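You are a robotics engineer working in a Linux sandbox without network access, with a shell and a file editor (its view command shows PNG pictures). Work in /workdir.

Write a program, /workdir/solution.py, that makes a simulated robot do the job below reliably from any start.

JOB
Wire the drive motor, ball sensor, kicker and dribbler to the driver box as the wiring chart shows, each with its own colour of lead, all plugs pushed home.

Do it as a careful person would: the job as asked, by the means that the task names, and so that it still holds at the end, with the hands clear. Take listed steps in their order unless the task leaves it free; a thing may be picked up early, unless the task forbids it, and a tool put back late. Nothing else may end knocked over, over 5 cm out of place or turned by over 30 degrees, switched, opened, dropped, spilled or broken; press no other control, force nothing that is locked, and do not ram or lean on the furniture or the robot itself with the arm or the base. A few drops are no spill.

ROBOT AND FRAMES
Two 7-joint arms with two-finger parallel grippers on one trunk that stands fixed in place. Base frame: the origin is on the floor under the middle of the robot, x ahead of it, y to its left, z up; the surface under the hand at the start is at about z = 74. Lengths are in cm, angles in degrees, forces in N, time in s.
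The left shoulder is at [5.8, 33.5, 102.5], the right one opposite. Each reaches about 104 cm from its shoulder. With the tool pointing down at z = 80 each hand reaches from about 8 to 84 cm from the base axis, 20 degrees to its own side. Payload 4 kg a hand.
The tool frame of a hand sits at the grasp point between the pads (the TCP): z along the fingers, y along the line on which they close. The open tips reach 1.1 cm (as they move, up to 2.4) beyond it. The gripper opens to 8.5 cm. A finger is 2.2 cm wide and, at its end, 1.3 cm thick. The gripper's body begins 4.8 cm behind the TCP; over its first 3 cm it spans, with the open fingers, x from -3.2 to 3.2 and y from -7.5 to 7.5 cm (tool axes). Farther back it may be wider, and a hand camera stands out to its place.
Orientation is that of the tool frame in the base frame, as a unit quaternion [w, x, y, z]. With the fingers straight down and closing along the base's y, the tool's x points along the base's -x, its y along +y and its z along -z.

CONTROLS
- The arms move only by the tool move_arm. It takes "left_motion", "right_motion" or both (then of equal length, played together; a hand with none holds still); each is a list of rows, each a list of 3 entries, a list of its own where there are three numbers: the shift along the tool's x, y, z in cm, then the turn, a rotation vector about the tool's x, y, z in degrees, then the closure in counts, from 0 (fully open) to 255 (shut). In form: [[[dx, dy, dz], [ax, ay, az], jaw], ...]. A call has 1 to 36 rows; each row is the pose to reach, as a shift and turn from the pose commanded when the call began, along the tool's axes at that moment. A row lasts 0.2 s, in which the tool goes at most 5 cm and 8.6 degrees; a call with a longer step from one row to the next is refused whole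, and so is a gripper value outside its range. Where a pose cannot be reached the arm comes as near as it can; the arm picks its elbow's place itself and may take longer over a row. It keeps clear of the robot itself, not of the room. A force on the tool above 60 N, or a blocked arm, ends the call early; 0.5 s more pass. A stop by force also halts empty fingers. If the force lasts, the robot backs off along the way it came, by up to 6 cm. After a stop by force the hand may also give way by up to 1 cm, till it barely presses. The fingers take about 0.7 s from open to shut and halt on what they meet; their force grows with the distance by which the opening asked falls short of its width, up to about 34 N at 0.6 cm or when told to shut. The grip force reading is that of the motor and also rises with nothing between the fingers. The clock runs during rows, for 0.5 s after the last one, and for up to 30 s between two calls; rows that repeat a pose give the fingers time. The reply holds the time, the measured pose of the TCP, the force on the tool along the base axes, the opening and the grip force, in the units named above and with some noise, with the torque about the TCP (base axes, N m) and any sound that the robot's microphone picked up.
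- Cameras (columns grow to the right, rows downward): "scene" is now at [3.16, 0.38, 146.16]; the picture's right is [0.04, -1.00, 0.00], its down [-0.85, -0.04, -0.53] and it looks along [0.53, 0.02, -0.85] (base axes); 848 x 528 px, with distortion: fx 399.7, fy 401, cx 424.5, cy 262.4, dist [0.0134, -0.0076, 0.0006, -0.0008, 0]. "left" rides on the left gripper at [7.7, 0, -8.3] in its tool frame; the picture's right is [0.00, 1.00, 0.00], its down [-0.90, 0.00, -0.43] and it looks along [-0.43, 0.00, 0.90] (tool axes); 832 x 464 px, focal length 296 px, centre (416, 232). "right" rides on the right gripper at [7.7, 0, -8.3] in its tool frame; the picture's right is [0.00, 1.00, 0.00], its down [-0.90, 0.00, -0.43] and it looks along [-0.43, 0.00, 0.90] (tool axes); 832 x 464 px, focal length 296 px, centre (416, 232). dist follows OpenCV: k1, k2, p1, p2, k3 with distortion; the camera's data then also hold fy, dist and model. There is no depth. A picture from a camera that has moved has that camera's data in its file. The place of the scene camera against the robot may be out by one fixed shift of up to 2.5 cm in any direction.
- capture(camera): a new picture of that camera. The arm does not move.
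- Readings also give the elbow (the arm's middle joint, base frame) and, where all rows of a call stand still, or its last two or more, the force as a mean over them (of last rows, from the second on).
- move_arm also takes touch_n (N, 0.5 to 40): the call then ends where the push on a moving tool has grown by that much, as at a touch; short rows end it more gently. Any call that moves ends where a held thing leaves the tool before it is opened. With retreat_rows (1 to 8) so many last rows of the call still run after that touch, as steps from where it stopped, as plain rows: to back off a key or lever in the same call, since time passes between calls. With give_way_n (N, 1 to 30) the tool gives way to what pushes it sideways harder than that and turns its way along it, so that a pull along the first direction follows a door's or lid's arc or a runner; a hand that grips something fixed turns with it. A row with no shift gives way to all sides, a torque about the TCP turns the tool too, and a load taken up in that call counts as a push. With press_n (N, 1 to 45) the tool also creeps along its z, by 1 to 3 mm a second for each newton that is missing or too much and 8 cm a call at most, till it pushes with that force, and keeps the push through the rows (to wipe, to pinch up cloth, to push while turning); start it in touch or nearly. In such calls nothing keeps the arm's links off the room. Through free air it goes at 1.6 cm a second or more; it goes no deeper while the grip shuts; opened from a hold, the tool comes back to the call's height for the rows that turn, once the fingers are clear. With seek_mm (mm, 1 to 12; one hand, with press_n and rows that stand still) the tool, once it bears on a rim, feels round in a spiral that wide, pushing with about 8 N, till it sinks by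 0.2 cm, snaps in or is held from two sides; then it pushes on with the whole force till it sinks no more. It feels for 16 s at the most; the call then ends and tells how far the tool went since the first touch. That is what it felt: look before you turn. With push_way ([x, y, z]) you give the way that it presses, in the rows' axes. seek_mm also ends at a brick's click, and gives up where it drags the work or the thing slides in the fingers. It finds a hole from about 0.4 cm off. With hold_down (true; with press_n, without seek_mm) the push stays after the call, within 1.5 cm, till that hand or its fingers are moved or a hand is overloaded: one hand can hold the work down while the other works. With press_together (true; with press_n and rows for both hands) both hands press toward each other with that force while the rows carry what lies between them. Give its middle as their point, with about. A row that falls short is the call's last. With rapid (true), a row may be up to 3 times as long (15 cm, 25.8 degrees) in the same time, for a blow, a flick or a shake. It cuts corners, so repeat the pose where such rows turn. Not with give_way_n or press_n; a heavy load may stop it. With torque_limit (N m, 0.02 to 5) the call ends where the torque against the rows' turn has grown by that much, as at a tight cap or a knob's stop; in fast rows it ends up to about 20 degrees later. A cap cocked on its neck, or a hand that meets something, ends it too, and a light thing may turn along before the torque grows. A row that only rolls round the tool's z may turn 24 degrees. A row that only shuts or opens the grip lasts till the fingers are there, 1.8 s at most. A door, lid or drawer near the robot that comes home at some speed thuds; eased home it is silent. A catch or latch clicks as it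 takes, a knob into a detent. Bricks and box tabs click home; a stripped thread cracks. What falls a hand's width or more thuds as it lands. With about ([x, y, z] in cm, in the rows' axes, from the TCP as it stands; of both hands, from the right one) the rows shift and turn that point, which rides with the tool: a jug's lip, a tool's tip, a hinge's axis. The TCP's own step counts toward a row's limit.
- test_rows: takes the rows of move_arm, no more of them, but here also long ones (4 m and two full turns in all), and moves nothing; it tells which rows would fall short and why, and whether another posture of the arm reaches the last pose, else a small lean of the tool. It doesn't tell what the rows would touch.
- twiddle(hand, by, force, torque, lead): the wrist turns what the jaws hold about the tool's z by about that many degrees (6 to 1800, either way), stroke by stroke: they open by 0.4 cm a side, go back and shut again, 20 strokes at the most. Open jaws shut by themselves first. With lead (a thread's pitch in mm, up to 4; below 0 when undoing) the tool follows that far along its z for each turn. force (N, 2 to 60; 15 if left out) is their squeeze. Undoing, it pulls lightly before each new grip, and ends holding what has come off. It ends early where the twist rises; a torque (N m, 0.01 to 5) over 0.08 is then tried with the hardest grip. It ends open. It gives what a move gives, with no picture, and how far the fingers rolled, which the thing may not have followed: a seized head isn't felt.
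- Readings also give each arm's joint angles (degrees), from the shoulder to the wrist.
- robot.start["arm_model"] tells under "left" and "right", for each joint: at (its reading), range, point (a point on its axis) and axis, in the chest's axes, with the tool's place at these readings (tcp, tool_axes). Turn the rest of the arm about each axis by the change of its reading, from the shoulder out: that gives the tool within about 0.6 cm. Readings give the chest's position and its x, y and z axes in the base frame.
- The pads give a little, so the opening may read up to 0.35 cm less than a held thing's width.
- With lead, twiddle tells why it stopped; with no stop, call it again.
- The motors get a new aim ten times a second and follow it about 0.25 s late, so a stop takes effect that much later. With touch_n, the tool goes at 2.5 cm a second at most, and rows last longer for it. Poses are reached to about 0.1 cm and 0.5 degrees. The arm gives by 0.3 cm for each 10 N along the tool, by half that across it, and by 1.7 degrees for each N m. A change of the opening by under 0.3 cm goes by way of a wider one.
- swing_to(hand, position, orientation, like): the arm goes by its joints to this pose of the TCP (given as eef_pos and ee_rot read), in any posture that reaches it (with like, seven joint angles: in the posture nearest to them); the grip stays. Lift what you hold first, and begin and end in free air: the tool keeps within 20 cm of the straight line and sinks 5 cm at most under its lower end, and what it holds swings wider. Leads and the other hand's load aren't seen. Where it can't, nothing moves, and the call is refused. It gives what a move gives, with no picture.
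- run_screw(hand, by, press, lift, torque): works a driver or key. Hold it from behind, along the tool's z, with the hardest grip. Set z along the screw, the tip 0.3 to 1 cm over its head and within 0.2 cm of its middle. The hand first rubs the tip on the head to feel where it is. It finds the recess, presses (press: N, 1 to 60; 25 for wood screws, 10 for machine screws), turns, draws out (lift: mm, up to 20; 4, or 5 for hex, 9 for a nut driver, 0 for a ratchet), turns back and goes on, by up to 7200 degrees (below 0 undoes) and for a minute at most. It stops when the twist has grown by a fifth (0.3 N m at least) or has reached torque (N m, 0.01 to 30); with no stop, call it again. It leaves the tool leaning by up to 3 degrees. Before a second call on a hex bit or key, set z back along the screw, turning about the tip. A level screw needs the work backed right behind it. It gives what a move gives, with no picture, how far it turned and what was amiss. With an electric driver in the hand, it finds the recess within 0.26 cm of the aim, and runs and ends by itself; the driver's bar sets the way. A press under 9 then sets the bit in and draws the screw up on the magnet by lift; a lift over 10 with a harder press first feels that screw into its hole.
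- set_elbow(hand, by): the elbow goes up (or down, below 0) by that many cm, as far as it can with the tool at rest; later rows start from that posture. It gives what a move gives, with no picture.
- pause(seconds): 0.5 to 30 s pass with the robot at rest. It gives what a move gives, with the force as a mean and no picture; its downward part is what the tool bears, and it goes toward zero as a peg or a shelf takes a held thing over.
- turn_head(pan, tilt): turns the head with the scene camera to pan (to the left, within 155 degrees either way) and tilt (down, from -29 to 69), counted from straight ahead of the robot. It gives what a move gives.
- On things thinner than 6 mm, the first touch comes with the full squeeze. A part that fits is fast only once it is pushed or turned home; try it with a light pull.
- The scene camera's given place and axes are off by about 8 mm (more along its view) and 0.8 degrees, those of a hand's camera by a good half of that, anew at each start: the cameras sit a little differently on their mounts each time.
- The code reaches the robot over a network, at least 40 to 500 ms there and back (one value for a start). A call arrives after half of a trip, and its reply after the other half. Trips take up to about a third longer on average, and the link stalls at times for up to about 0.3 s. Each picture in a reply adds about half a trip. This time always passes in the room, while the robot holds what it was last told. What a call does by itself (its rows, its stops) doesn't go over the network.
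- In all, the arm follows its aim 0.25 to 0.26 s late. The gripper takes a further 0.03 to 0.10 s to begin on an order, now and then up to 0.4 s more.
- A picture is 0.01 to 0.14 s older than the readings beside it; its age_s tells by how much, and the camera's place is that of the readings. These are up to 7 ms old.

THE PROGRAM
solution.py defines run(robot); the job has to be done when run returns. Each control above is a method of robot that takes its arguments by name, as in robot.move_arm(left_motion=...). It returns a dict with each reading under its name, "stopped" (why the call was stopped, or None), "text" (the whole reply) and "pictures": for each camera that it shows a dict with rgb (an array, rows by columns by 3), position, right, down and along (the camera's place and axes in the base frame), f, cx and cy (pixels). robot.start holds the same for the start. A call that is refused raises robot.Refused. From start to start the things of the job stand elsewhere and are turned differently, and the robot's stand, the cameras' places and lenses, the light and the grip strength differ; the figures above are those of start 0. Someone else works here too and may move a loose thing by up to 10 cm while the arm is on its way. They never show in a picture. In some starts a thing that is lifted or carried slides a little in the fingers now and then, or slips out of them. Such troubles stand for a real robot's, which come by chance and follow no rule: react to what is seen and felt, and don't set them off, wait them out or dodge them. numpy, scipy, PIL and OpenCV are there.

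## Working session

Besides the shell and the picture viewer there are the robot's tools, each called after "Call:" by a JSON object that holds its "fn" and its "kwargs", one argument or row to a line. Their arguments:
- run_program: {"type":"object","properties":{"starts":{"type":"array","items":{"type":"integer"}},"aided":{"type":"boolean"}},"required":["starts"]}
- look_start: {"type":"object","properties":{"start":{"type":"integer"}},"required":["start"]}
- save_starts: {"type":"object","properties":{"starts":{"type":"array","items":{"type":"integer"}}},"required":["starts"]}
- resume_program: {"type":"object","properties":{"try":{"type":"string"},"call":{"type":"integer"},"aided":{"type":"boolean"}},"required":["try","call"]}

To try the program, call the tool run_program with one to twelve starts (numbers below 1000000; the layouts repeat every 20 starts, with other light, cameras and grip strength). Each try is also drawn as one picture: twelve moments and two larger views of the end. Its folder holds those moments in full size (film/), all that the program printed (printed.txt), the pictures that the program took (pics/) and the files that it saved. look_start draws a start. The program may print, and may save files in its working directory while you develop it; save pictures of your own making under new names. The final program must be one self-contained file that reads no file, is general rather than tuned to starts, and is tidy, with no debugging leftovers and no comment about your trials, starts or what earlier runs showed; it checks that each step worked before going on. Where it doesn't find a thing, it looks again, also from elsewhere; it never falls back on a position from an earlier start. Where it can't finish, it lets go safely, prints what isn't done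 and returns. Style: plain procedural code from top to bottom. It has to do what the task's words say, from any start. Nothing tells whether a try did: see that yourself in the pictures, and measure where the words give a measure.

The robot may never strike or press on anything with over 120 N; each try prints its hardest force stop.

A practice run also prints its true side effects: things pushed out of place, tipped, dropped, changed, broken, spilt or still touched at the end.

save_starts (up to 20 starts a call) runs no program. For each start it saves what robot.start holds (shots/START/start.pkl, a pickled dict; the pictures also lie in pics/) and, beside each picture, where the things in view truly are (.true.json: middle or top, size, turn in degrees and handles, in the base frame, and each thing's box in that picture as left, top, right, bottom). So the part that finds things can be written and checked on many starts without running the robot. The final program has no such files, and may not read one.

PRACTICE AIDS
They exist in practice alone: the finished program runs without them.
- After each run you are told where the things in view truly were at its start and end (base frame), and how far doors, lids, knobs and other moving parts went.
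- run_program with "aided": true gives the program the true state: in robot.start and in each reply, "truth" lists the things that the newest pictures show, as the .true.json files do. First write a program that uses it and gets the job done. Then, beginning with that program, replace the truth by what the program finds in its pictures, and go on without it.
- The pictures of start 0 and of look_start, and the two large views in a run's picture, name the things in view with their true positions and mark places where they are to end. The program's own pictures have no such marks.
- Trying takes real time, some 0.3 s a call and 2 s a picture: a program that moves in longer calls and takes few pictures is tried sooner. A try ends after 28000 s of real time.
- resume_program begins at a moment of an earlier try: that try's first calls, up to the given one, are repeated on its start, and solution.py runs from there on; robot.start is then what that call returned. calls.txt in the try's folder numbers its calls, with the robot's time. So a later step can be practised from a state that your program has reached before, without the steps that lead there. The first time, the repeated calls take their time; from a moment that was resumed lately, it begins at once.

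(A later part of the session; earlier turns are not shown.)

```bash
cd /workdir; cat dev/p5_main.py dev/hook.py dev/build.py dev/off.py dev/show.sh dev/sum.sh dev/sc.py dev/plan.py
```

```text
# ---------------------------------------------------------------- the job

def survey(job, hand):
    """Map the table from three sides."""
    take_over(job, hand)
    rise(job, hand, 18)
    hand.jaw, views = 0, []
    side = np.sign(tool_pose(job, hand)[0][1] + 0.01)
    ahead = next((x for x in range(-4, -16, -2)
                  if joint_room(hand, [(np.array([x, 0, 32]), (0, -15, 0))], hand.flipped) > 3), -16)
    for place, lean in (([-18, 15 * side, 33], 1), ([ahead, 0, 32], -15), ([-18, -15 * side, 33], 1)):
        travel(job, hand, place, (0, lean, 0), step=4.0, settle=1)
        views.append(mark_leads(look(job, hand)))
    scene = map_table(views, job.wiring)
    note('survey', job.now['time'], {s: round(float(stands_out(p)), 2) for s, p in sorted(scene.seats.items())}, *['\n      ' + desc(plug) for plug in scene.loose])
    return scene


def not_home(job, scene):
    """The sockets whose plug stands out. Once all are in, each is also held against the others."""
    gaps = {socket: stands_out(plug) for socket, plug in scene.seats.items()}
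    limit = np.median(list(gaps.values())) + 0.09 if len(gaps) == len(SOCKETS) else HOME_WITHIN
    return [socket for socket, gap in gaps.items()
            if gap > HOME_WITHIN or (gap > limit and socket not in job.pushed_again)]


def work_order(job, scene):
    """The colours: finished and begun leads first, then the rest from the rig's middle outwards."""
    def rank(colour):
        plugs = [plug for plug in scene.loose if plug.colour == colour]
        return (len(free_sockets(job, scene, colour)), np.abs(SOCKETS[job.wiring[colour], 1]).max(),
                sum(abs(to_base(job.hands[0], plug.centre)[1]) + 99 * hemmed_in(plug)
                    for plug in plugs))

    return sorted(job.wiring, key=rank)


def steps_with(job, scene, action, plug, grips, cost, socket=None):
    """For each arm and posture, the step with the best of these grips and what it costs.

    A grip costs more near one that went wrong before, and with a change of arm or posture.
    """
    steps = []
    for hand, flipped in product(job.hands, (True, False)):
        grip = best_grip(hand, flipped, [changed(grip, cost=grip.cost + sum(
            1.5 + 0.7 * (failed.hand is hand) + 0.7 * (failed.socket == socket)
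            for failed in job.setbacks if np.linalg.norm(grip.place - failed.grip.place) < 2.5))
            for grip in grips])
        if grip:
            steps.append(SimpleNamespace(
                action=action, scene=scene, plug=plug, socket=socket, hand=hand, flipped=flipped,
                grip=grip, cost=cost + grip.cost + 0.3 * hand.parked + 0.8 * (flipped != hand.flipped)))
    return steps


def plugging_steps(job, scene, plug, cost):
    """The ways to plug this end in; dearer where they twist the lead or loop it round another."""
    if plug.quality < CLEARLY_SEEN:
        return []
    grips, sockets, steps = plug_grips(scene, plug), free_sockets(job, scene, plug.colour), []
    cost += 2 * (1 - plug.quality) + 4 * runs_under(scene, plug)
    for socket in sockets:
        extra = 0.04 * np.linalg.norm(SOCKETS[socket] - plug.centre)
        for mate in loose_mates(scene, plug):
            mate_left, socket_left = (np.array([mate.centre, SOCKETS[socket]])
                                      - plug.centre) @ plug.axes[:, 1] > 0
            extra += 1.5 * (mate_left == (socket == sockets[0])) + 1.5 * (mate_left == socket_left)
        steps += steps_with(job, scene, plug_in, plug, bound_for(grips, socket), cost + extra, socket)
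    return steps


def dragging_steps(job, scene, plug, cost, earlier, whole):
    """The ways to drag this plug: by the middle of the lead to move the whole, else near by."""
    grips, plans = [], {}
    for grip in cable_grips(scene, plug):
        if grip.length not in plans:
            plans[grip.length] = plan_drag(job, scene, plug, grip, earlier)
        extra = 0.2 * max(19 - grip.length, 0) if whole else 0.06 * grip.length
        grips += [changed(grip, end=grip.place + shift, cost=grip.cost + trouble + extra, note_ends=note_ends)
                  for shift, trouble, note_ends in plans[grip.length]]
    return steps_with(job, scene, drag, plug, grips, cost + 2 * job.drags[plug.colour])


def next_step(job, scene):
    """The thing to do that promises the least trouble, or None.

    A finished lead hangs over the table like a fence. So the leads are wired one at a time, and
    those whose plugs lie where an earlier one will hang are drawn aside first, from the top down.
    """
    steps, choices, order = [], [], work_order(job, scene)
    for socket in not_home(job, scene):
        plug = scene.seats[socket]
        steps += steps_with(job, scene, push_again, plug,
                            bound_for(plug_grips(scene, plug), socket), 6, socket)
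    unfinished = [colour for colour in order if free_sockets(job, scene, colour)]
    stacked = [pair for pair in permutations(unfinished, 2) if lies_on(scene.views, *pair)]
    covered = [lower for upper, lower in stacked if (lower, upper) not in stacked]
    in_the_way = [plug.colour for plug in scene.loose
                  if (hemmed_in(plug) and loose_mates(scene, plug)) or inside_loops(
                      job, unfinished[:unfinished.index(plug.colour)], plug.centre[None], LOOP_MARGIN)]
    note('order', unfinished, stacked, in_the_way)
    for plug in scene.loose:
        earlier, rank = order[:order.index(plug.colour)], unfinished.index(plug.colour)
        choices += [(12 + 10 * rank, plugging_steps, plug, ()),
                    (15 + 10 * rank, dragging_steps, plug, (earlier, False))]
        if plug.colour in in_the_way:
            cost = 14 * (plug.colour in covered) + rank
            choices.append((cost, dragging_steps, plug, (earlier, True)))
    for cost, make_steps, plug, more in sorted(choices, key=lambda choice: choice[0]):
        if all(cost < step.cost for step in steps):
            steps += make_steps(job, scene, plug, cost, *more)
    return min(steps, key=lambda step: step.cost, default=None)


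def wire(job):
    """Look, take the best step and look again, till all plugs are home."""
    hand, idle = min(job.hands, key=lambda hand: hand.parked), 0
    for _ in range(22):
        job.scene = survey(job, hand)
        if len(job.scene.seats) == len(SOCKETS) and not not_home(job, job.scene):
            return
        step = next_step(job, job.scene)
        if step is None:
            idle += 1
            if idle > 3:
                raise Unfinished('nothing that is left can be gripped')
            hand = next(other for other in job.hands if other is not hand)
            continue
        hand = step.hand
        print(f'{step.action.__name__} {step.plug.colour} with the {hand.name} hand', step.socket)
        note('step', step.flipped, step.cost, step.plug.centre, {k: v for k, v in _fmt(step.grip).items() if k != 'trail'})
        take_over(job, hand, step.flipped)
        job.drags[step.plug.colour] += step.action is drag
        if step.action is not push_again:
            job.pushed_again.clear()
        if not step.action(job, step):
            note('FAILED')
            job.setbacks.append(step)
    raise Unfinished('too many attempts')


def run(robot):
    hands = [new_hand('left', 1, robot.start), new_hand('right', -1, robot.start)]
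    job = SimpleNamespace(robot=robot, now=robot.start, hands=hands, scene=None, setbacks=[],
                          drags=Counter(), pushed_again=set())
    try:
        prepare(job)
        wire(job)
        print('All eight plugs are home.')
    except Unfinished as reason:
        print(f'Not done: {reason}.')
    for hand in job.hands:
        park(job, hand)


def prepare(job):
    views = [view for hand in job.hands for view in calibrate(job, hand)]
    job.wiring = read_chart(job, views)
    print(job.wiring)


# ---- development only
import pickle as _pickle, time as _time, os as _os
_log = []
def _fmt(v):
    if isinstance(v, SimpleNamespace): return {k: _fmt(x) for k, x in vars(v).items()}
    if isinstance(v, list): return [_fmt(x) for x in v]
    return np.round(v, 2).tolist() if isinstance(v, (np.ndarray, float, np.floating)) else v
def note(*a):
    print('  #', *[_fmt(v) for v in a])
def desc(p):
    return '%s %s ypr %s q %.2f' % (p.colour, np.round(p.centre, 2).tolist(), Rotation.from_matrix(p.axes).as_euler('ZYX', degrees=True).round(1).tolist(), p.quality)
class _Rec:
    def __init__(self, robot):
        self._r = robot; self.start = robot.start; self.Refused = robot.Refused; self.n = 0
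    def __getattr__(self, name):
        def call(**kw):
            try:
                r = getattr(self._r, name)(**kw)
            except self._r.Refused as e:
                _log.append((name, kw, str(e))); print('  # refused', len(_log), name, e); raise
            s = dict(r); s['pictures'] = {c: dict(p, rgb=cv2.imencode('.png', p['rgb'])[1]) for c, p in r.get('pictures', {}).items()}
            _log.append((name, kw, s)); n = len(_log)
            if r.get('stopped'): print('  # stopped', n, r['stopped'][:110])
            for l in r['text'].split('\n'):
                if 'out of reach' in l or 'heard' in l: print('  #', n, l[:200])
            if name == 'capture': print('  # pic', sum(l[0] == 'capture' for l in _log) - 1, 'call', n)
            return r
        return call
_prepare = prepare
_RESUME = None
def prepare(job):
    if _RESUME is None: return _prepare(job)
    job.wiring = {'red': [0, 3], 'yellow': [1, 5], 'blue': [2, 6], 'green': [4, 7]}
    for h in job.hands:
        v = _RESUME[h.name]
        h.mount, h.origin, h.frame, h.camera_offset = np.array(v[:6]), np.array(v[6:9]), turned('Z', v[9]), np.array(v[10:13])
    job.now = job.robot.pause(seconds=0.5)
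    for h in job.hands:
        h.parked = bool(np.linalg.norm(np.array(reading(job, h, 'eef_pos')) - np.array(PARK) * [1, h.side, 1]) < 2)
        h.flipped = reading(job, h, 'joint angles')[5] < 0
        h.jaw = min(max(jaw_for(reading(job, h, 'finger_gap')), 0), 255)
_run = run
def run(robot):
    t = _time.time()
    try:
        _run(_Rec(robot))
    finally:
        _pickle.dump(({k: v for k, v in robot.start.items() if k != 'pictures'}, _log), open('log.pkl', 'wb'))
        print('  # wall', round(_time.time() - t), 'cpu', round(_time.process_time()))
# python3 dev/build.py [resume RUN] [extra.py]
import sys, glob, re
a = sys.argv[1:]
s = ''.join(open(f).read() for f in sorted(glob.glob('/workdir/dev/p[0-9]_*.py')))
h = open('/workdir/dev/hook.py').read()
if a and a[0] == 'resume':
    d = {}
    for l in open(f'/workdir/runs/{a[1]}/printed.txt'):
        if 'camera set on' in l: name = l.split()[0]
        if '# mount' in l: d[name] = [float(x) for x in re.findall(r'-?\d+\.?\d*', l)][:13]
    h = h.replace('_RESUME = None', f'_RESUME = {d}')
    a = a[2:]
s += ''.join(open(f).read() for f in a) + h
compile(s, 'solution.py', 'exec')
open('/workdir/solution.py', 'w').write(s)
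import pickle, sys, os, glob
os.chdir('/workdir')
def note(*a):
    import numpy as np
    print('  #', *[np.round(v, 2).tolist() if isinstance(v, (np.ndarray, float, np.floating)) else v for v in a])
for f in sorted(glob.glob('dev/p[0-9]_*.py')):
    exec(compile(open(f).read(), f, 'exec'))
np.set_printoptions(precision=2, suppress=True, linewidth=160)
def load(run):
    start, log = pickle.load(open(f'runs/{run}/log.pkl', 'rb'))
    pics = []; last = start
    for n, (name, kw, r) in enumerate(log, 1):
        if isinstance(r, str): continue
        if name == 'capture':
            p = dict(r['pictures'][kw['camera']]); p['rgb'] = cv2.imdecode(p['rgb'], 1)
            pics.append(SimpleNamespace(call=n, cam=kw['camera'], pic=p, now=last, truth=r.get('truth')))
        elif 'left_eef_pos' in r: last = r
    return start, log, pics
def calibrated(run):
    """hands as the run had them, from its printed mounts"""
    import re
    start, log, pics = load(run)
    hands = {}; name = None
    for l in open(f'runs/{run}/printed.txt'):
        if 'camera set on' in l: name = l.split()[0]
        if '# mount' in l:
            v = [float(x) for x in re.findall(r'-?\d+\.?\d*', l)]
            h = new_hand(name, 1 if name == 'left' else -1, start)
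            h.mount, h.origin, h.frame, h.camera_offset = np.array(v[:6]), np.array(v[6:9]), turned('Z', v[9]), np.array(v[10:13])
            hands[name] = h
    return hands, log, pics
def draw(view, plugs, k=2):
    im = cv2.resize(view.picture['rgb'][..., ::-1], None, fx=k, fy=k, interpolation=cv2.INTER_CUBIC)
    for p in plugs:
        pts, n = outline(view, p)
        for q in project(view, on_plug(p, pts)): cv2.circle(im, tuple(np.round((q + .5) * k * 16 - 8).astype(int)), 14, (255, 0, 255), -1, cv2.LINE_AA, 4)
    return im
def desc(p):
    return '%s %s ypr %s q %.2f' % (p.colour, p.centre, Rotation.from_matrix(p.axes).as_euler('ZYX', degrees=True).round(1), p.quality)
def closeups(run):
    """(pic index of second view, plug) for each 'closer' note"""
    import re
    out = []; k = None
    for l in open(f'runs/{run}/printed.txt'):
        if '# pic' in l: k = int(l.split()[2])
        if '# closer' in l:
            v = [float(x) for x in re.findall(r'-?\d+\.?\d*', l)]
            p = new_plug(l.split()[2], np.array(v[:3]), turned('ZYX', v[3:6])); p.quality = v[6]
            out.append((k, p))
    return out
def crop(im, c, w, h):
    im = cv2.copyMakeBorder(im, h, h, w, w, cv2.BORDER_CONSTANT)
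    x, y = int(c[0]) + w - w // 2, int(c[1]) + h - h // 2
    return im[y:y + h, x:x + w]
def grid(ims, cols, out='v/a.png'):
    ims = list(ims)
    while len(ims) % cols: ims.append(ims[-1] * 0)
    cv2.imwrite(out, np.vstack([np.hstack(ims[i:i + cols]) for i in range(0, len(ims), cols)]))
WIRING={'red': [0, 3], 'yellow': [1, 5], 'blue': [2, 6], 'green': [4, 7]}
BGR={'red':(0,0,220),'yellow':(0,170,220),'blue':(220,80,0),'green':(0,150,0)}
def plot_scene(scene,k=9,paths=True,extra=()):
    """top view and view along x"""
    W,H=int(112*k),int(36*k); im=np.full((H+int(9*k),W,3),255,np.uint8)
    top=lambda p:(int((56-p[1])*k),int((2-p[0])*k)); side=lambda p:(int((56-p[1])*k),int(H+(8.5-p[2])*k))
    cv2.line(im,top((0,35)),top((0,-35)),(120,120,120)); cv2.line(im,side((0,45,0)),side((0,-45,0)),(120,120,120))
    for c,b in scene.cables.items():
        for q in b:
            cv2.circle(im,top(q),max(int(q[3]*k),1),BGR[c],-1 if q[3]<.3 else 1); cv2.circle(im,side(q),1,BGR[c],-1)
    for p in [*scene.seats.values(),*scene.loose]:
        box=on_plug(p,np.array([[-1.4,-.7,0],[1.4,-.7,0],[2.3,0,0],[1.4,.7,0],[-1.4,.7,0]]))
        cv2.polylines(im,[np.array([top(q) for q in box])],True,BGR[p.colour],2 if p.quality>.5 else 1); cv2.circle(im,side(p.centre),int(.7*k),BGR[p.colour],1)
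    if paths:
        for p in scene.loose:
            cv2.polylines(im,[np.array([top(q) for q in cable_path(p,scene.cables[p.colour])])+2],False,(0,0,0),1)
    for a,b in extra: cv2.arrowedLine(im,top(a),top(b),(255,0,255),1,tipLength=.05)
    return im
def _fmt(v):
    if isinstance(v, SimpleNamespace): return {k: _fmt(x) for k, x in vars(v).items()}
    return np.round(v, 2).tolist() if isinstance(v, (np.ndarray, float, np.floating)) else v
def surveys(run):
    """(time, pic indices) of each survey"""
    out=[]; ks=[]
    for l in open(f'runs/{run}/printed.txt'):
        if '# pic' in l: ks.append(int(l.split()[2]))
        if '# survey' in l: out.append((float(l.split()[2]),ks[-3:]))
    return out
def views_of(hands,pics,ks): return [mark_leads(make_view(hands[pics[k].cam],pics[k].pic)) for k in ks]
def photo(pics,k,size=(810,405)): return cv2.resize(pics[k].pic['rgb'][::-1,::-1,::-1],size,interpolation=cv2.INTER_AREA)
#!/bin/bash
# show.sh RUN FROM_TIME TO_TIME
awk -v a=$2 -v b=$3 '/# survey/{t=$3} t>=a && t<=b' /workdir/runs/$1/printed.txt | grep -v -E "out of reach.*(joint 6|joint 5, 6) at|it sank and bears again, or is held from two sides; the commanded" | sed -E "s/ ypr / /; s/'(place|angles|gap|room|cost|point|length|note_end)': //g; s/, 'end_angles.*//; s/ it sank.*//; s/, approached as far as the arm can//" | awk '/# pic/{printf "(p%s c%s) ", $3,$5; next} {print}' | cut -c1-170
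#!/bin/bash
# compact list of steps per run
for d in /workdir/runs/$1*; do echo "== $(basename $d)"; grep -E "^plug_in|^drag_free|FAILED|stopped|refused|heard|out of reach|Not done|All eight|Error|# survey" $d/printed.txt | grep -v -E "it sank and bears|heard: snap" | sed -E 's/stopped ([0-9]+) stopped in row [0-9]+ \([a-z]+ hand\): (the force on the tool changed|.{30}).*/STOP\1:\2/; s/the force on the tool changed/t/; s/ with the / /; s/ hand//; s/ None//; s/# survey ([0-9]+).*/@\1/; s/plug_in //; s/drag_free/DRAG/; s/ \[.*\]$//' | tr -s ' #\n' ' '; echo; done
# sc.py RUN k0 [k0...]  : map + photo for surveys starting at picture k0
exec(open('/workdir/dev/off.py').read())
ims=[]
args=sys.argv[1:]
for a in args:
    if '_' in a: hands,log,pics=calibrated(a); continue
    ks=[int(x) for x in a.split(',')]
    if len(ks)==1: ks=[ks[0],ks[0]+1,ks[0]+2]
    scene=map_table(views_of(hands,pics,ks),WIRING)
    print(a,' '.join('%s(%.0f,%.0f)%s:%d'%(p.colour[0],*p.centre[:2],'' if p.quality>.5 else '?',len(plug_grips(scene,p))) for p in scene.loose))
    ims+= [plot_scene(scene),photo(pics,ks[0])]
grid(ims,2)
# plan.py RUN[:survey index] ... : what next_step would do, drawn
exec(open('/workdir/dev/off.py').read())
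import time
ims=[]
for a in sys.argv[1:]:
    run,_,k=a.partition(':')
    hands,log,pics=calibrated(run)
    t,ks=surveys(run)[int(k or 0)]
    t0=time.time()
    scene=map_table(views_of(hands,pics,ks),WIRING)
    t1=time.time()
    for h in hands.values(): h.flipped=True; h.parked=h.name!=pics[ks[0]].cam
    job=SimpleNamespace(hands=[hands['left'],hands['right']],wiring=WIRING,setbacks=[],drags=Counter(),pushed_again=set())
    s=next_step(job,scene); extra=[]
    print(a,hands['left'].origin,work_order(job,scene),'%.1f %.1f s'%(t1-t0,time.time()-t1),'under',[p.colour for p in scene.loose if runs_under(scene,p)])
    if s:
        print('   ',s.action.__name__,s.plug.colour,s.hand.name,s.flipped,s.socket,round(s.cost,1),s.grip.place,s.grip.angles,s.grip.end,getattr(s.grip,'length',''),getattr(s.grip,'note_ends',''))
        extra=[(s.grip.place,s.grip.end)]+[(p.centre,e) for p,e in zip([s.plug]+loose_mates(scene,s.plug),getattr(s.grip,'note_ends',[]))]
    im=plot_scene(scene,extra=extra,k=7)[:250]; cv2.putText(im,a,(5,20),0,.5,(0,0,0),1); ims.append(im)
grid(ims,3)
```

```bash
cd /workdir; cat dev/p2_see.py
```

```text
# ---------------------------------------------------------------- pictures

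def look(job, hand):
    view = make_view(hand, job.robot.capture(camera=hand.name)['pictures'][hand.name])
    tcp, axes = tool_pose(job, hand)
    view.from_tcp, view.tool_axes = view.picture['position'] - to_base(hand, tcp), hand.frame @ axes
    return view


def make_view(hand, picture):
    rgb = picture['rgb'].astype(np.float32)
    pixels = rgb[::4, ::4].reshape(-1, 3)
    level = pixels.mean(1)
    grey = (level > np.median(level)) & (np.ptp(pixels, axis=1) < 0.3 * level)
    if grey.sum() > 100:
        rgb /= np.median(pixels[grey] / level[grey, None], axis=0)
    view = SimpleNamespace(picture=picture, rgb=rgb, grey=rgb.mean(2), f=picture['f'],
                           middle=np.array([picture['cx'], picture['cy']]) - 0.5)
    view.place, view.axes = camera_pose(hand, picture)
    hue = cv2.cvtColor(rgb, cv2.COLOR_RGB2HSV)[..., 0]
    saturation = np.ptp(rgb, axis=2) / (rgb.max(2) + 10)
    view.masks = {colour: (np.abs(wrapped(hue - HUE[colour])) < 18)
                  & (saturation > LEAST_SATURATION[colour]) for colour in HUE}
    view.masks['yellow'] &= hue > 41.5 - 10 * (saturation - 0.38)       # the wood is browner
    view.leads = np.any(list(view.masks.values()), axis=0)
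    view.dark = (view.grey < 0.45 * np.percentile(view.grey, 75)) & ~view.leads
    view.tints = {colour: rgb @ np.cos(np.radians(HUE[colour] - np.float32([0, 120, 240])))
                  for colour in HUE}
    return view


def camera_pose(hand, picture):
    """Place and axes of a hand's camera, put right by what is known of its mount."""
    axes = np.array([picture['right'], picture['down'], picture['along']], float).T
    place = picture['position'] - hand.camera_offset + axes @ hand.mount[:3]
    return to_rig(hand, place), hand.frame.T @ axes @ turned('XYZ', hand.mount[3:])


def project(view, points):
    local = (points - view.place) @ view.axes
    return view.middle + view.f * local[..., :2] / np.maximum(local[..., 2:], 0.1)


def in_picture(view, pixels, margin=0):
    limit = np.array(view.grey.shape[::-1]) - 1 - margin
    return np.all((pixels >= margin) & (pixels <= limit), axis=-1)


def sample(image, pixels):
    return ndimage.map_coordinates(image, [pixels[..., 1], pixels[..., 0]], float, order=1)


def plane_points(middle, across, down, half_width, half_height, pitch):
    u = np.arange(-round(half_width / pitch), round(half_width / pitch) + 1) * pitch
    v = np.arange(-round(half_height / pitch), round(half_height / pitch) + 1) * pitch
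    return middle + u[None, :, None] * across + v[:, None, None] * down


# ---------------------------------------------------------------- finding the rig

def find_socket(view, guess, across, reach):
    """The pixel of the middle of the socket's dark disc near this place, or None."""
    grid = plane_points(guess, across, Z, reach + 1.1, reach + 1.1, 0.05)
    radius = np.linalg.norm(plane_points(np.zeros(3), X, Y, 1.1, 1.1, 0.05), axis=2)
    disc = np.where(radius > SOCKET_RADIUS, 1.0, 0.3 * (np.abs(radius - 0.3) < 0.08))
    patch = sample(view.grey, project(view, grid))
    match = cv2.matchTemplate(patch.astype(np.float32), disc.astype(np.float32),
                              cv2.TM_CCOEFF_NORMED)
    _, likeness, _, (column, row) = cv2.minMaxLoc(match)
    middle = grid[row + len(disc) // 2, column + len(disc) // 2]
    if likeness < 0.75 or not in_picture(view, project(view, middle), 15):
        return None
    spokes = ring(0, 1, 48)[:, 1:]
    terms = np.c_[spokes, np.ones(len(spokes))]
    rays = (spokes @ [across, Z])[:, None] * np.linspace(0.5, 1.0, 26)[:, None]
    for _ in range(3):
        shade = sample(view.grey, project(view, middle + rays))
        dark, light = np.median(shade[:, :4]), np.median(shade[:, -3:])
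        if light - dark < 8:
            return None
        rim = 1.01 - 0.02 * np.clip((shade - dark) / (light - dark), 0, 1).sum(1)
        circle = np.linalg.lstsq(terms, rim, rcond=None)[0]
        middle = middle + circle[:2] @ [across, Z]
    is_round = np.std(rim - terms @ circle) < 0.04 and abs(circle[2] - SOCKET_RADIUS) < 0.1
    return project(view, middle) if is_round else None


def find_sockets(view, reach, origin=np.zeros(3), yaw=0.0):
    """Each socket that shows within reach of its expected place, with its pixel."""
    pixels = [find_socket(view, origin + turned('Z', yaw) @ socket, heading(yaw + 90), reach)
              for socket in SOCKETS]
    return [(socket, pixel) for socket, pixel in zip(SOCKETS, pixels) if pixel is not None]


def find_rig(view):
    """Origin and yaw, in the view's frame, at which the row of sockets shows, or None."""
    shade = np.log(view.grey + 10)
    spots = np.clip(ndimage.gaussian_filter(shade, 6) - ndimage.gaussian_filter(shade, 2), 0, 0.25)
    places = plane_points(np.array([58.0, 0, SOCKETS[0, 2]]), Y, X, 25, 18, 0.3)
    guesses = []
    for yaw in np.arange(-25, 25.1, 0.6):
        score = sum(sample(spots, project(view, places + offset))
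                    for offset in SOCKETS[:, 1:2] * heading(yaw + 90))
        for _ in range(2):
            row, column = np.unravel_index(score.argmax(), score.shape)
            guesses.append((score[row, column], yaw, places[row, column] * [1, 1, 0]))
            score[max(row - 4, 0):row + 5, max(column - 4, 0):column + 5] = 0
    for _, yaw, origin in sorted(guesses, key=lambda guess: -guess[0])[:20]:
        view.sockets = find_sockets(view, 1.4, origin, yaw)
        if len(view.sockets) >= 6:
            return origin, yaw
    return None


def fit_mount(hand, views):
    """Fit the camera's mount and the rig's frame to the sockets seen; gives the miss in pixels."""
    def misses(values):
        hand.mount, hand.origin, hand.frame = values[:6], values[6:9], turned('Z', values[9])
        for view in views:
            view.place, view.axes = camera_pose(hand, view.picture)
        return np.concatenate([project(view, socket) - pixel
                               for view in views for socket, pixel in view.sockets]
                              + [0.2 * values[:6], [0.3 * (values[8] - TABLE_Z)]])

    start = np.r_[hand.mount, hand.origin, yaw_of(hand.frame[:, 0])]
    fitted = least_squares(misses, start, loss='soft_l1', f_scale=0.3).x
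    return float(np.median(np.abs(misses(fitted))))


def calibrate(job, hand):
    """Find the rig, and show its sockets to a hand's camera from several sides; gives the views."""
    mirror = np.array([1, hand.side, 1])
    for far_place, far_lean in (([37, 6, 28], 28), ([32, 12, 32], 24), ([41, -2, 26], 32)):
        take_over(job, hand, flipped=True)
        rise(job, hand, 24)
        hand.origin, hand.frame, hand.mount = TABLE_Z * Z, np.eye(3), np.zeros(6)
        travel(job, hand, far_place * mirror, (0, far_lean, 0), settle=1)
        views = [look(job, hand)]
        found = find_rig(views[0])
        if not found:
            continue
        hand.origin, hand.frame = to_base(hand, found[0]), turned('Z', found[1])
        if fit_mount(hand, views) > 0.5:
            continue
        for place, yaw, lean in (([-14, 12, 22], -18, 18), ([-9, 20, 14], 15, 18),
                                 ([-9, 14, 16], 0, 0), ([-10, 8, 12], -38, 18),
                                 ([-10, 8, 12], 38, 18), ([-9, 2, 11], 0, 33)):
            travel(job, hand, place * mirror, (yaw * hand.side, lean, 0), settle=1)
            views.append(look(job, hand))
            views[-1].sockets = find_sockets(views[-1], 1.2)
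            fit_mount(hand, views)
        for view in views:
            view.sockets = find_sockets(view, 0.3)
        if min(len(view.sockets) for view in views) >= 3:
            terms = np.vstack([np.c_[np.eye(3), view.tool_axes] for view in views])
            seen = np.concatenate([view.from_tcp for view in views])
            hand.camera_offset = np.linalg.lstsq(terms, seen, rcond=None)[0][:3]
            miss = fit_mount(hand, views)
            print(f'{hand.name} camera set on the sockets to {miss:.2f} px')
            note('mount', hand.mount, hand.origin, yaw_of(hand.frame[:, 0]), hand.camera_offset, [len(v.sockets) for v in views])
            if miss < 0.25:
                return views
    raise Unfinished(f'the {hand.name} camera does not show the sockets well enough')


# ---------------------------------------------------------------- reading the chart

def inked_span(ink, axis):
    profile = ndimage.uniform_filter1d(ink.max(axis), 3)
    return np.flatnonzero(profile > 0.45 * profile.max())


def lettering(ink, last_letter=False):
    """A line of print cut out tightly and brought to one size, ready to be compared."""
    ink = np.clip(ink - np.percentile(ink, 30), 0, None)
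    columns = inked_span(ink, 0)
    if len(columns) < 3:
        return np.zeros(64 * 16)
    if last_letter:
        columns = columns[np.diff(columns).argmax() + 1:]
    cut = ink[:, columns[0]:columns[-1] + 1]
    rows = inked_span(cut, 1)
    cut = cut[rows[0]:rows[-1] + 1]
    cut = ndimage.gaussian_filter(cv2.resize(cut, (64, 16), interpolation=cv2.INTER_AREA), 0.8)
    cut = cut.ravel() - cut.mean()
    return cut / (np.linalg.norm(cut) + 1e-9)


def socket_label(views, socket):
    """What is printed over a socket, from the view that shows it largest."""
    half_width, height, half_height = (1.0, 1.7, 0.8) if socket in PORTS else (4.0, 1.5, 0.6)
    grid = plane_points(SOCKETS[socket] + height * Z, -Y, -Z, half_width, half_height, 0.04)

    def size(view):
        corners = project(view, grid[[0, 0, -1, -1], [0, -1, -1, 0]])
        clear = in_picture(view, corners).all() and corners[:, 1].max() < FINGER_ROW + 10
        return clear * cv2.contourArea(corners.astype(np.float32))

    view = max(views, key=size)
    return lettering(-sample(view.grey, project(view, grid)))


def chart_field(view, fields, pixel, port):
    """The white print in the chart's dark field at this pixel, or None."""
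    number = fields[int(pixel[1]), int(pixel[0])] if in_picture(view, pixel) else 0
    if not number:
        return None
    hull = cv2.convexHull(np.argwhere(fields == number)[:, ::-1].astype(np.int32))[:, 0]
    slant = hull @ np.array([[1, -1, -1, 1], [2, 2, -2, -2]])       # the picture is upside down
    corners = hull[slant.argmax(0)].astype(np.float32)
    area = cv2.contourArea(corners)
    if area < 300 or area < 0.85 * cv2.contourArea(hull) or hull[:, 1].max() > FINGER_ROW + 25:
        return None
    warp = cv2.getPerspectiveTransform(corners, np.float32([[0, 0], [240, 0], [240, 64], [0, 64]]))
    return lettering(cv2.warpPerspective(view.grey, warp, (240, 64))[8:-8, 7:-7], port)


def chart_rows(view):
    """For each colour of line on the chart, the print at its left and at its right end."""
    rows = {}
    for colour in HUE:
        blobs, _ = ndimage.label(view.masks[colour])
        for number, box in enumerate(ndimage.find_objects(blobs), 1):
            if box[1].stop - box[1].start < 40 or colour in rows:
                continue
            pixels = np.argwhere(blobs == number)[:, ::-1].astype(float)
            middle = pixels.mean(0)
            along = np.linalg.svd(pixels - middle, full_matrices=False)[2][0]
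            along *= np.sign(along[0])
            run = (pixels - middle) @ along
            paper = np.percentile(sample(view.grey, pixels + [0, 0.12 * np.ptp(run)]), 80)
            fields, _ = ndimage.label(ndimage.binary_opening(ndimage.binary_fill_holes(
                (view.grey < 0.5 * paper) & ~view.leads), np.ones((5, 5))))
            name = chart_field(view, fields, middle + along * (run.max() + 6), False)
            port = chart_field(view, fields, middle + along * (run.min() - 6), True)
            if name is not None and port is not None:
                rows[colour] = name, port
    return rows


def best_match(likeness):
    """Which label each print is, or None unless one way to pair them is clearly the best."""
    orders = np.array(list(permutations(range(len(likeness)))))
    scores = likeness[np.arange(len(likeness)), orders].sum(1)
    second, best = np.sort(scores)[-2:]
    note('likeness', likeness, best - second)
    return orders[scores.argmax()] if best - second > 0.3 and best > 0.5 * len(likeness) else None


def read_chart(job, views):
    """The sockets of each colour's lead, left one first, by the words on chart and boxes."""
    labels = np.array([socket_label(views, socket) for socket in range(len(SOCKETS))])
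    prints = {colour: [] for colour in HUE}
    for hand in sorted(job.hands, key=lambda hand: hand.parked):
        take_over(job, hand)
        rise(job, hand, 26)
        for place, lean in (([-3, 0, 28], 52), ([-1, -2, 31], 46), ([-4, 3, 25], 58)):
            travel(job, hand, np.array(place) * [1, hand.side, 1], (0, lean, 0), settle=1)
            for colour, row in chart_rows(look(job, hand)).items():
                prints[colour].append(row)
            if not all(prints.values()):
                continue
            likeness = np.array([np.mean(rows, axis=0) for rows in prints.values()]) @ labels.T
            devices, ports = best_match(likeness[:, 0, DEVICES]), best_match(likeness[:, 1, PORTS])
            if devices is not None and ports is not None:
                break
        travel(job, hand, [-16, 0, 28], (0, 10, 0))
        if all(prints.values()) and devices is not None and ports is not None:
            return {colour: sorted((DEVICES[device], PORTS[port]))
                    for colour, device, port in zip(prints, devices, ports)}
    raise Unfinished('the wiring chart could not be read')
```

```bash
cd /workdir; ls runs/016_start6 runs/016_start6/film | head -40; dev/show.sh 016_start6 0 520 | grep -v -E "likeness|mount" | cut -c1-200
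```

```text
runs/016_start6:
calls.txt
film
film.png
log.pkl
pics
printed.txt
solution.py

runs/016_start6/film:
00_0s.png
01_44s.png
02_68s.png
03_122s.png
04_162s.png
05_242s.png
06_305s.png
07_422s.png
08_539s.png
09_757s.png
10_887s.png
11_1009s.png
(p0 c13) (p1 c16) (p2 c18) (p3 c20) (p4 c22) (p5 c24) (p6 c26) left camera set on the sockets to 0.05 px
  # refused 36 swing_to it found no way there; nothing moved
(p7 c45) (p8 c48) (p9 c50) (p10 c53) (p11 c55) (p12 c57) (p13 c60) right camera set on the sockets to 0.09 px
{'red': [0, 3], 'yellow': [1, 5], 'blue': [2, 6], 'green': [4, 7]}
(p15 c67) (p16 c70) (p17 c72)   # survey 136.2 {} 
      red [-23.97, 18.05, 0.65] [-129.2, 0.0, -1.6] q 0.86 
      red [-19.92, 14.78, 0.73] [-128.7, -1.1, -2.8] q 0.99 
      yellow [-8.83, -1.3, 0.65] [54.8, -0.3, 0.5] q 0.99 
      yellow [-4.58, -4.35, 0.65] [54.5, -1.0, -0.9] q 1.00 
      blue [-19.77, 0.87, 0.73] [-77.7, -2.9, -2.0] q 1.00 
      blue [-14.69, 1.97, 0.71] [-77.8, -2.4, -0.5] q 1.00 
      green [-18.96, -11.33, 0.74] [97.2, -2.5, 2.9] q 0.95 
      green [-24.12, -12.01, 0.72] [97.4, -1.5, 0.3] q 0.98
  # order ['blue', 'yellow', 'green', 'red'] [('blue', 'red'), ('yellow', 'green'), ('green', 'yellow')] ['yellow', 'yellow', 'green']
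drag green with the right hand None
  # step True 3.23 [-18.96, -11.33, 0.74] {[-16.47, -31.55, 2.37], [72.44, 0.0, 0.0], 1.6, 0.94, 1.23, [-16.47, -31.55, 0.19], 20.49
(p18 c78)   # cable grip [-16.45, -31.48, 2.37] [73.57, 0.0, 0.0] 0.94 20.42
  # down [0.08, -0.13, 0.12] [0.0, 0.0, 0.1]
  # first 0.58 0.2 [0.2, -0.2, 0.4]
  # gap 0.21 [-0.8, 0.5, 1.6]
  # dragged True [-6.92, -50.26, 4.07] 0.21 [-0.1, 0.4, 0.4]
(p19 c95) (p20 c97) (p21 c99)   # survey 200.3 {} 
      red [-23.95, 18.0, 0.76] [-129.0, 0.0, -2.0] q 0.85 
      red [-19.91, 14.75, 0.82] [-128.7, -1.2, -2.2] q 0.99 
      yellow [-10.27, -14.42, 0.73] [94.3, -1.0, -1.4] q 0.99 
      yellow [-5.74, -13.93, 0.74] [90.5, -1.0, 2.4] q 0.99 
      blue [-19.76, 0.88, 0.79] [-77.7, -2.5, -1.9] q 1.00 
      blue [-14.69, 1.98, 0.77] [-77.8, -1.6, -1.0] q 1.00 
      green [-19.1, -33.65, 0.65] [112.0, -0.4, 1.1] q 0.91 
      green [-11.46, -30.97, 0.71] [122.2, -1.3, 2.4] q 0.88
  # order ['blue', 'yellow', 'red', 'green'] [('blue', 'red'), ('yellow', 'green'), ('green', 'yellow')] ['yellow', 'yellow']
drag yellow with the right hand None
  # step True 5.34 [-5.74, -13.93, 0.74] {[-6.39, -36.19, 2.37], [22.73, 0.0, 0.0], 1.6, 0.4, 4.34, [-6.39, -36.19, 0.86], 23.07
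(p22 c105)   # cable grip [-6.39, -36.22, 2.37] [21.39, 0.0, 0.0] 0.38 23.1
  # stopped 109 stopped in row 10 (right hand): the force on the tool changed by as much as was asked; the commanded pose now 
  # down [-0.25, 0.06, 0.02] [0.3, 0.2, -0.1]
  # stopped 110 stopped in row 3 (right hand): the held thing left the tool; the commanded pose is now the measured one
  # first 0.59 0.0 [-0.4, -0.7, 0.3]
  # gap 0.22 [-0.4, 1.0, 0.4]
  # dragged True [-19.01, -45.87, 4.26] 0.22 [0.6, -0.4, -0.7]
(p23 c121) (p24 c124) (p25 c126)   # survey 261.2 {} 
      red [-23.97, 18.05, 0.71] [-129.2, -0.2, -1.7] q 0.87 
      red [-19.93, 14.77, 0.77] [-128.8, -1.1, -2.6] q 0.98 
      yellow [-12.67, -26.58, 0.66] [64.1, -1.1, -0.4] q 0.99 
      yellow [-8.4, -26.7, 0.66] [63.8, -1.7, -0.2] q 0.99 
      blue [-19.78, 0.88, 0.76] [-77.7, -2.8, -2.3] q 1.00 
      blue [-14.7, 1.99, 0.73] [-78.0, -2.3, -0.1] q 1.00 
      green [-20.12, -35.94, 0.68] [122.0, -0.4, 3.0] q 0.69 
      green [-21.65, -36.8, 0.65] [106.7, -1.0, 0.3] q 0.69
  # order ['blue', 'yellow', 'red', 'green'] [('blue', 'red'), ('yellow', 'green'), ('green', 'yellow')] []
plug_in blue with the left hand 2
  # step True 12.92 [-14.7, 1.99, 0.73] {[-14.83, 2.6, 2.67], [-77.99, 12.34, 0.0], 3.0, 1.68, 0.0
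(p26 c137)   # close blue [-14.7, 1.98, 0.74] [-77.8, -1.7, -0.2] q 1.00 blue [-14.7, 1.98, 0.74] ypr [-77.7, -1.6, -0.2] q 1.00
  # grip {[-14.83, 2.56, 2.66], [-77.66, 11.58, 0.0], 3.0, 1.68, 0.0
  # down [-0.12, -0.05, 0.05] [-0.6, 0.6, -0.1]
  # first 1.55 0.0 [0.1, -0.6, 0.0]
  # gap 1.42 [0.3, -0.6, -0.3]
(p27 c149)   # hold [-0.13, 0.0, 2.16] 3.78 1.0 was [-0.15, 0.0, 2.05] 10.36
  # 153 heard: snap
  # pushed 0.09 [-2.5, 0.0, 0.0]
(p28 c159)   # seat 2 blue [-1.35, 5.41, 4.25] [-0.2, 0.0, 0.5] q 1.00
(p29 c162) (p30 c164) (p31 c166)   # survey 333.6 {2: -0.04} 
      red [-23.96, 18.01, 0.7] [-128.8, -0.8, -2.5] q 0.99 
      red [-19.92, 14.75, 0.76] [-128.9, -2.1, -2.4] q 0.99 
      yellow [-12.67, -26.6, 0.7] [64.4, -2.1, -0.4] q 1.00 
      yellow [-8.38, -26.73, 0.67] [63.3, -0.8, -1.5] q 0.99 
      blue [-19.8, 0.81, 0.77] [-74.9, -2.1, -2.1] q 1.00 
      green [-20.12, -35.94, 0.69] [121.9, -1.0, 2.5] q 0.67 
      green [-21.65, -36.83, 0.62] [106.6, -0.8, 0.6] q 0.72
  # order ['blue', 'yellow', 'red', 'green'] [('blue', 'red'), ('yellow', 'green'), ('green', 'yellow')] []
plug_in blue with the left hand 6
  # step True 13.07 [-19.8, 0.81, 0.77] {[-19.96, 1.4, 2.67], [-74.87, 12.14, 0.0], 3.0, 2.33, 0.0
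(p32 c170)   # close blue [-19.8, 0.82, 0.74] [-74.8, -1.6, -1.4] q 1.00 blue [-19.8, 0.84, 0.74] ypr [-74.7, -1.4, -1.0] q 1.00
  # grip {[-19.95, 1.41, 2.66], [-74.71, 11.39, 0.0], 3.0, 2.28, 0.0
  # down [-0.08, -0.02, -0.07] [-0.5, 0.4, -0.1]
  # first 1.52 0.1 [-0.3, 0.4, 0.3]
  # gap 1.42 [-0.5, 0.4, -0.2]
(p33 c181)   # hold [-0.24, 0.0, 2.05] 9.88 1.0 was [-0.21, 0.0, 1.94] 10.25
  # 186 heard: snap
  # pushed 0.03 [-0.9, 0.4, -0.3]
(p34 c191)   # seat 6 blue [-1.36, -16.99, 4.25] [-0.4, -0.1, 1.7] q 1.00
(p35 c194) (p36 c196) (p37 c199)   # survey 401.2 {2: -0.04, 6: -0.04} 
      red [-24.54, 17.91, 0.7] [-160.0, 0.3, 0.3] q 1.00 
      red [-15.9, 1.17, 0.76] [-119.1, -1.2, 0.8] q 0.76 
      yellow [-12.65, -26.59, 0.7] [63.9, -1.0, 0.9] q 1.00 
      yellow [-8.38, -26.72, 0.7] [63.1, -1.1, 0.1] q 1.00 
      green [-20.1, -35.94, 0.67] [121.6, -0.6, 4.0] q 0.69 
      green [-21.63, -36.83, 0.61] [107.0, -0.5, 1.2] q 0.73
  # order ['yellow', 'red', 'green'] [('yellow', 'green'), ('green', 'yellow')] ['red']
drag red with the left hand None
  # step True 2.78 [-24.54, 17.91, 0.7] {[-4.07, 21.66, 2.37], [-24.2, 0.0, 0.0], 1.6, 1.2, 1.78, [-4.07, 21.66, 0.19], 21.14
(p38 c203)   # cable grip [-4.27, 21.76, 2.37] [-21.25, 0.0, 0.0] 1.15 20.92
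  # down [-0.0, 0.03, 0.17] [-0.4, 0.6, 0.2]
  # first 0.59 0.0 [-0.2, 0.5, 0.3]
  # gap 0.12 [0.0, 0.0, 1.9]
  # dragged False [-7.1, 47.98, 4.26] 0.02 [-0.6, -0.1, 0.0]
  # FAILED
(p39 c218) (p40 c220) (p41 c222)   # survey 456.7 {2: -0.04, 6: -0.04} 
      red [-19.44, 33.4, 0.62] [-120.1, -0.9, 0.3] q 0.96 
      red [-10.18, 23.88, 0.73] [-102.6, -1.7, -0.3] q 0.97 
      yellow [-12.65, -26.61, 0.65] [64.0, -1.2, -0.2] q 1.00 
      yellow [-8.37, -26.72, 0.64] [63.8, -1.7, -1.2] q 0.98 
      green [-20.11, -35.93, 0.66] [121.4, -0.7, 3.5] q 0.71 
      green [-21.64, -36.82, 0.62] [106.6, -0.7, 1.5] q 0.72
  # order ['yellow', 'red', 'green'] [('yellow', 'green'), ('green', 'yellow')] []
plug_in yellow with the left hand 1
  # step True 14.05 [-12.65, -26.61, 0.65] {[-12.82, -26.94, 2.58], [63.96, 5.22, 0.0], 3.0, 0.39, 0.23
(p42 c225)   # close yellow [-12.68, -26.57, 0.71] [63.9, -1.0, -2.1] q 0.99 yellow [-12.69, -26.58, 0.71] ypr [64.0, -0.9, -1.5] q 1.00
  # grip {[-12.85, -26.9, 2.59], [63.97, 4.94, 0.0], 3.0, 0.39, 0.24
  # down [-0.02, -0.06, -0.07] [-0.7, 0.0, 0.4]
  # first 1.55 0.1 [0.3, -0.2, -0.8]
  # gap 1.4 [0.6, -0.6, 0.1]
(p43 c237)   # hold [-0.27, 0.0, 1.94] -0.72 1.0 was [-0.28, 0.0, 1.84] 3.84
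  # 242 heard: snap
  # pushed 0.03 [-1.2, -0.9, -0.1]
(p44 c247)   # seat 1 yellow [-1.37, 17.01, 4.25] [0.1, 0.0, 1.2] q 1.00
(p45 c250) (p46 c252) (p47 c254) 
```

```bash
cd /workdir; dev/show.sh 016_start6 520 900 | cut -c1-200 | head -120; python3 dev/sc.py 016_start6 15 19 23 45
```

```text
  # survey 528.4 {1: -0.03, 2: -0.04, 6: -0.04} 
      red [-19.45, 33.31, 0.74] [-120.2, -0.5, 0.7] q 0.98 
      red [-10.2, 23.84, 0.8] [-102.6, -2.0, -0.4] q 0.99 
      yellow [-3.0, -14.94, 0.82] [-44.9, -0.2, 2.3] q 0.99 
      green [-25.16, -34.88, 0.66] [-123.7, 0.7, 1.7] q 0.98 
      green [-19.61, 4.49, 0.79] [123.2, -1.2, 1.1] q 0.89
  # order ['yellow', 'green', 'red'] [('yellow', 'green'), ('green', 'yellow')] ['green']
drag green with the right hand None
  # step True 6.74 [-19.61, 4.49, 0.79] {[-11.48, -19.85, 2.37], [46.7, 0.0, 0.0], 1.6, 1.25, 3.44, [-11.48, -19.85, 0.19], 26.86
(p48 c262)   # cable grip [-11.19, -19.5, 2.37] [52.65, 0.0, 0.0] 1.1 26.42
  # down [0.05, -0.02, 0.1] [0.1, 0.3, -0.5]
  # first 0.52 0.2 [-0.5, -0.3, 0.0]
  # gap 0.22 [-0.1, -0.9, 1.9]
  # dragged True [-18.97, -45.96, 4.15] 0.25 [-0.3, 0.6, -0.7]
(p49 c279) (p50 c281) (p51 c283)   # survey 596.5 {1: -0.02, 2: -0.02, 6: -0.01} 
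      red [-19.46, 33.36, 0.71] [-120.3, -0.2, 1.2] q 0.99 
      red [-10.21, 23.86, 0.77] [-102.5, -0.2, -0.4] q 0.99 
      yellow [-20.87, -20.89, 0.69] [-143.1, 0.3, 2.5] q 0.82 
      green [-18.34, -16.85, 1.08] [78.0, 1.9, -7.1] q 0.87
  # order ['yellow', 'green', 'red'] [('green', 'yellow')] []
drag yellow with the right hand None
  # step True 20.59 [-20.87, -20.89, 0.69] {[-14.72, -15.24, 2.37], [61.93, 0.0, 0.0], 1.6, 0.45, 3.59, [-14.72, -15.24, 0.72], 8.53
(p52 c288)   # cable grip [-14.61, -15.04, 2.37] [62.02, 0.0, 0.0] 0.44 8.66
  # stopped 293 stopped in row 10 (right hand): the force on the tool changed by as much as was asked; the commanded pose now 
  # down [0.03, 0.01, 0.01] [0.2, 0.2, 0.7]
  # first 0.56 0.0 [0.1, -0.2, 0.3]
  # gap 0.25 [-0.1, 0.3, 0.9]
  # 296 heard: thud, thud
  # dragged True [-27.23, 8.0, 4.33] 0.25 [0.6, 0.6, -0.2]
(p53 c302) (p54 c304) (p55 c307)   # survey 649.9 {1: -0.02, 2: -0.03, 6: -0.02} 
      red [-19.44, 33.41, 0.65] [-120.7, -0.0, 0.4] q 0.98 
      red [-10.19, 23.88, 0.74] [-102.6, -1.9, -0.4] q 0.99 
      yellow [-30.16, -0.07, 0.77] [-112.9, -3.4, -2.4] q 0.95
  # order ['yellow', 'green', 'red'] [] []
plug_in yellow with the left hand 5
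  # step True 13.63 [-30.16, -0.07, 0.77] {[-29.91, 0.54, 2.68], [-112.95, 13.38, 0.0], 3.0, 2.35, 0.0
(p56 c316)   # close yellow [-30.17, -0.06, 0.77] [-113.2, -3.3, -0.8] q 0.93 yellow [-30.19, -0.07, 0.77] ypr [-113.5, -3.2, -0.7] q 0.98
  # grip {[-29.93, 0.53, 2.68], [-113.52, 13.16, 0.0], 3.0, 2.26, 0.0
  # down [0.21, 0.01, -0.14] [0.5, 0.8, -0.6]
  # first 1.53 0.8 [0.1, 0.8, 1.9]
  # gap 1.41 [0.5, -0.1, 0.4]
(p57 c327)   # hold [-0.32, -0.0, 2.04] 11.83 1.0 was [-0.31, -0.0, 1.94] 9.78
  # 330 heard: snap
  # pushed 0.02 [-1.2, 0.0, -0.6]
(p58 c336)   # seat 5 yellow [-1.36, -5.42, 4.25] [-0.0, -0.1, 1.7] q 1.00
(p59 c339) (p60 c341) (p61 c344)   # survey 720.5 {1: -0.02, 2: -0.03, 5: -0.04, 6: -0.02} 
      red [-19.44, 33.33, 0.73] [-119.9, -1.1, 0.9] q 0.96 
      red [-10.2, 23.86, 0.83] [-102.3, -1.2, 0.4] q 0.95
  # order ['green', 'red'] [] []
plug_in red with the left hand 0
  # step True 22.59 [-10.2, 23.86, 0.83] {[-10.08, 24.41, 2.66], [-102.33, 11.24, 0.0], 3.0, 2.29, 0.0
(p62 c350)   # close red [-10.18, 23.9, 0.77] [-102.5, 0.3, 0.5] q 0.98 red [-10.19, 23.91, 0.77] ypr [-102.6, 0.3, 0.4] q 1.00
  # grip {[-10.07, 24.42, 2.64], [-102.65, 9.67, 0.0], 3.0, 2.25, 0.0
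  # down [-0.06, 0.02, 0.12] [-0.8, 0.0, -0.7]
  # first 1.48 0.1 [0.6, 0.0, -0.3]
  # gap 1.41 [0.7, 0.0, 0.3]
(p63 c364)   # hold [-0.2, -0.0, 2.12] 8.26 1.0 was [-0.18, 0.0, 2.04] 10.15
  # 367 heard: snap
  # pushed 0.03 [-1.1, 0.8, 0.1]
(p64 c373)   # seat 0 red [-1.32, 30.0, 4.25] [-0.3, -0.0, 0.3] q 1.00
(p65 c377) (p66 c379) (p67 c381)   # survey 785.1 {0: -0.04, 1: -0.03, 2: -0.05, 5: -0.05, 6: -0.05} 
      red [-21.68, 31.41, 0.73] [-108.9, -1.6, -3.5] q 0.92
  # order ['red', 'green'] [] []
drag red with the left hand None
  # step True 18.37 [-21.68, 31.41, 0.73] {[-17.4, 41.37, 2.37], [-121.17, 0.0, 0.0], 1.6, 1.43, 1.37, [-17.4, 41.37, 0.19], 10.88
(p68 c388)   # cable grip [-17.43, 41.3, 2.37] [-119.69, 0.0, 0.0] 1.35 10.83
  # stopped 393 stopped in row 10 (left hand): the force on the tool changed by as much as was asked; the commanded pose now l
  # down [0.03, -0.18, 0.05] [0.3, -0.4, 0.3]
  # first 0.51 0.0 [-0.1, -0.3, 0.4]
  # gap 0.31 [-0.1, -0.2, 2.5]
  # dragged True [-13.02, 50.14, 4.03] 0.31 [-0.5, 0.1, -0.3]
(p69 c405) (p70 c408) (p71 c410)   # survey 845.7 {0: -0.02, 1: -0.01, 2: -0.03, 5: -0.04, 6: -0.04} 
      red [-19.46, 40.67, 0.63] [-127.6, -1.2, -1.4] q 0.96
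  # order ['red', 'green'] [] []
plug_in red with the left hand 3
  # step True 13.82 [-19.46, 40.67, 0.63] {[-19.09, 41.15, 2.65], [-127.57, 11.2, 0.0], 3.0, 2.28, 0.0
(p72 c417)   # close red [-19.46, 40.61, 0.69] [-128.9, 0.3, -2.2] q 0.98 red [-19.45, 40.61, 0.69] ypr [-128.7, 0.4, -2.2] q 1.00
  # grip {[-19.12, 41.02, 2.64], [-128.74, 9.6, 0.0], 3.0, 2.28, 0.0
  # down [-0.1, 0.05, -0.01] [-0.4, -0.1, -0.3]
  # first 1.56 0.0 [-0.3, 0.2, -0.4]
  # gap 1.41 [-0.5, -0.5, 0.0]
(p73 c430)   # hold [-0.26, 0.0, 2.04] 6.88 1.0 was [-0.19, 0.0, 2.0] 9.75
  # 435 heard: snap
  # pushed -0.01 [-1.9, -0.2, -0.7]
(p74 c441)   # seat 3 red [-1.39, 1.82, 4.25] [-0.2, 0.0, 0.2] q 1.00
(p75 c444) (p76 c446) (p77 c448) 
15 r(-24,18):3 r(-20,15):51 y(-9,-1):57 y(-5,-4):51 b(-20,1):57 b(-15,2):57 g(-19,-11):6 g(-24,-12):57
19 r(-24,18):3 r(-20,15):54 y(-10,-14):57 y(-6,-14):42 b(-20,1):57 b(-15,2):57 g(-19,-34):57 g(-11,-31):0
23 r(-24,18):9 r(-20,15):51 y(-13,-27):57 y(-8,-27):57 b(-20,1):57 b(-15,2):57 g(-20,-36):0 g(-22,-37):0
45 r(-19,33):57 r(-10,24):57 y(-3,-15):10 g(-25,-35):57 g(-20,5):2
```

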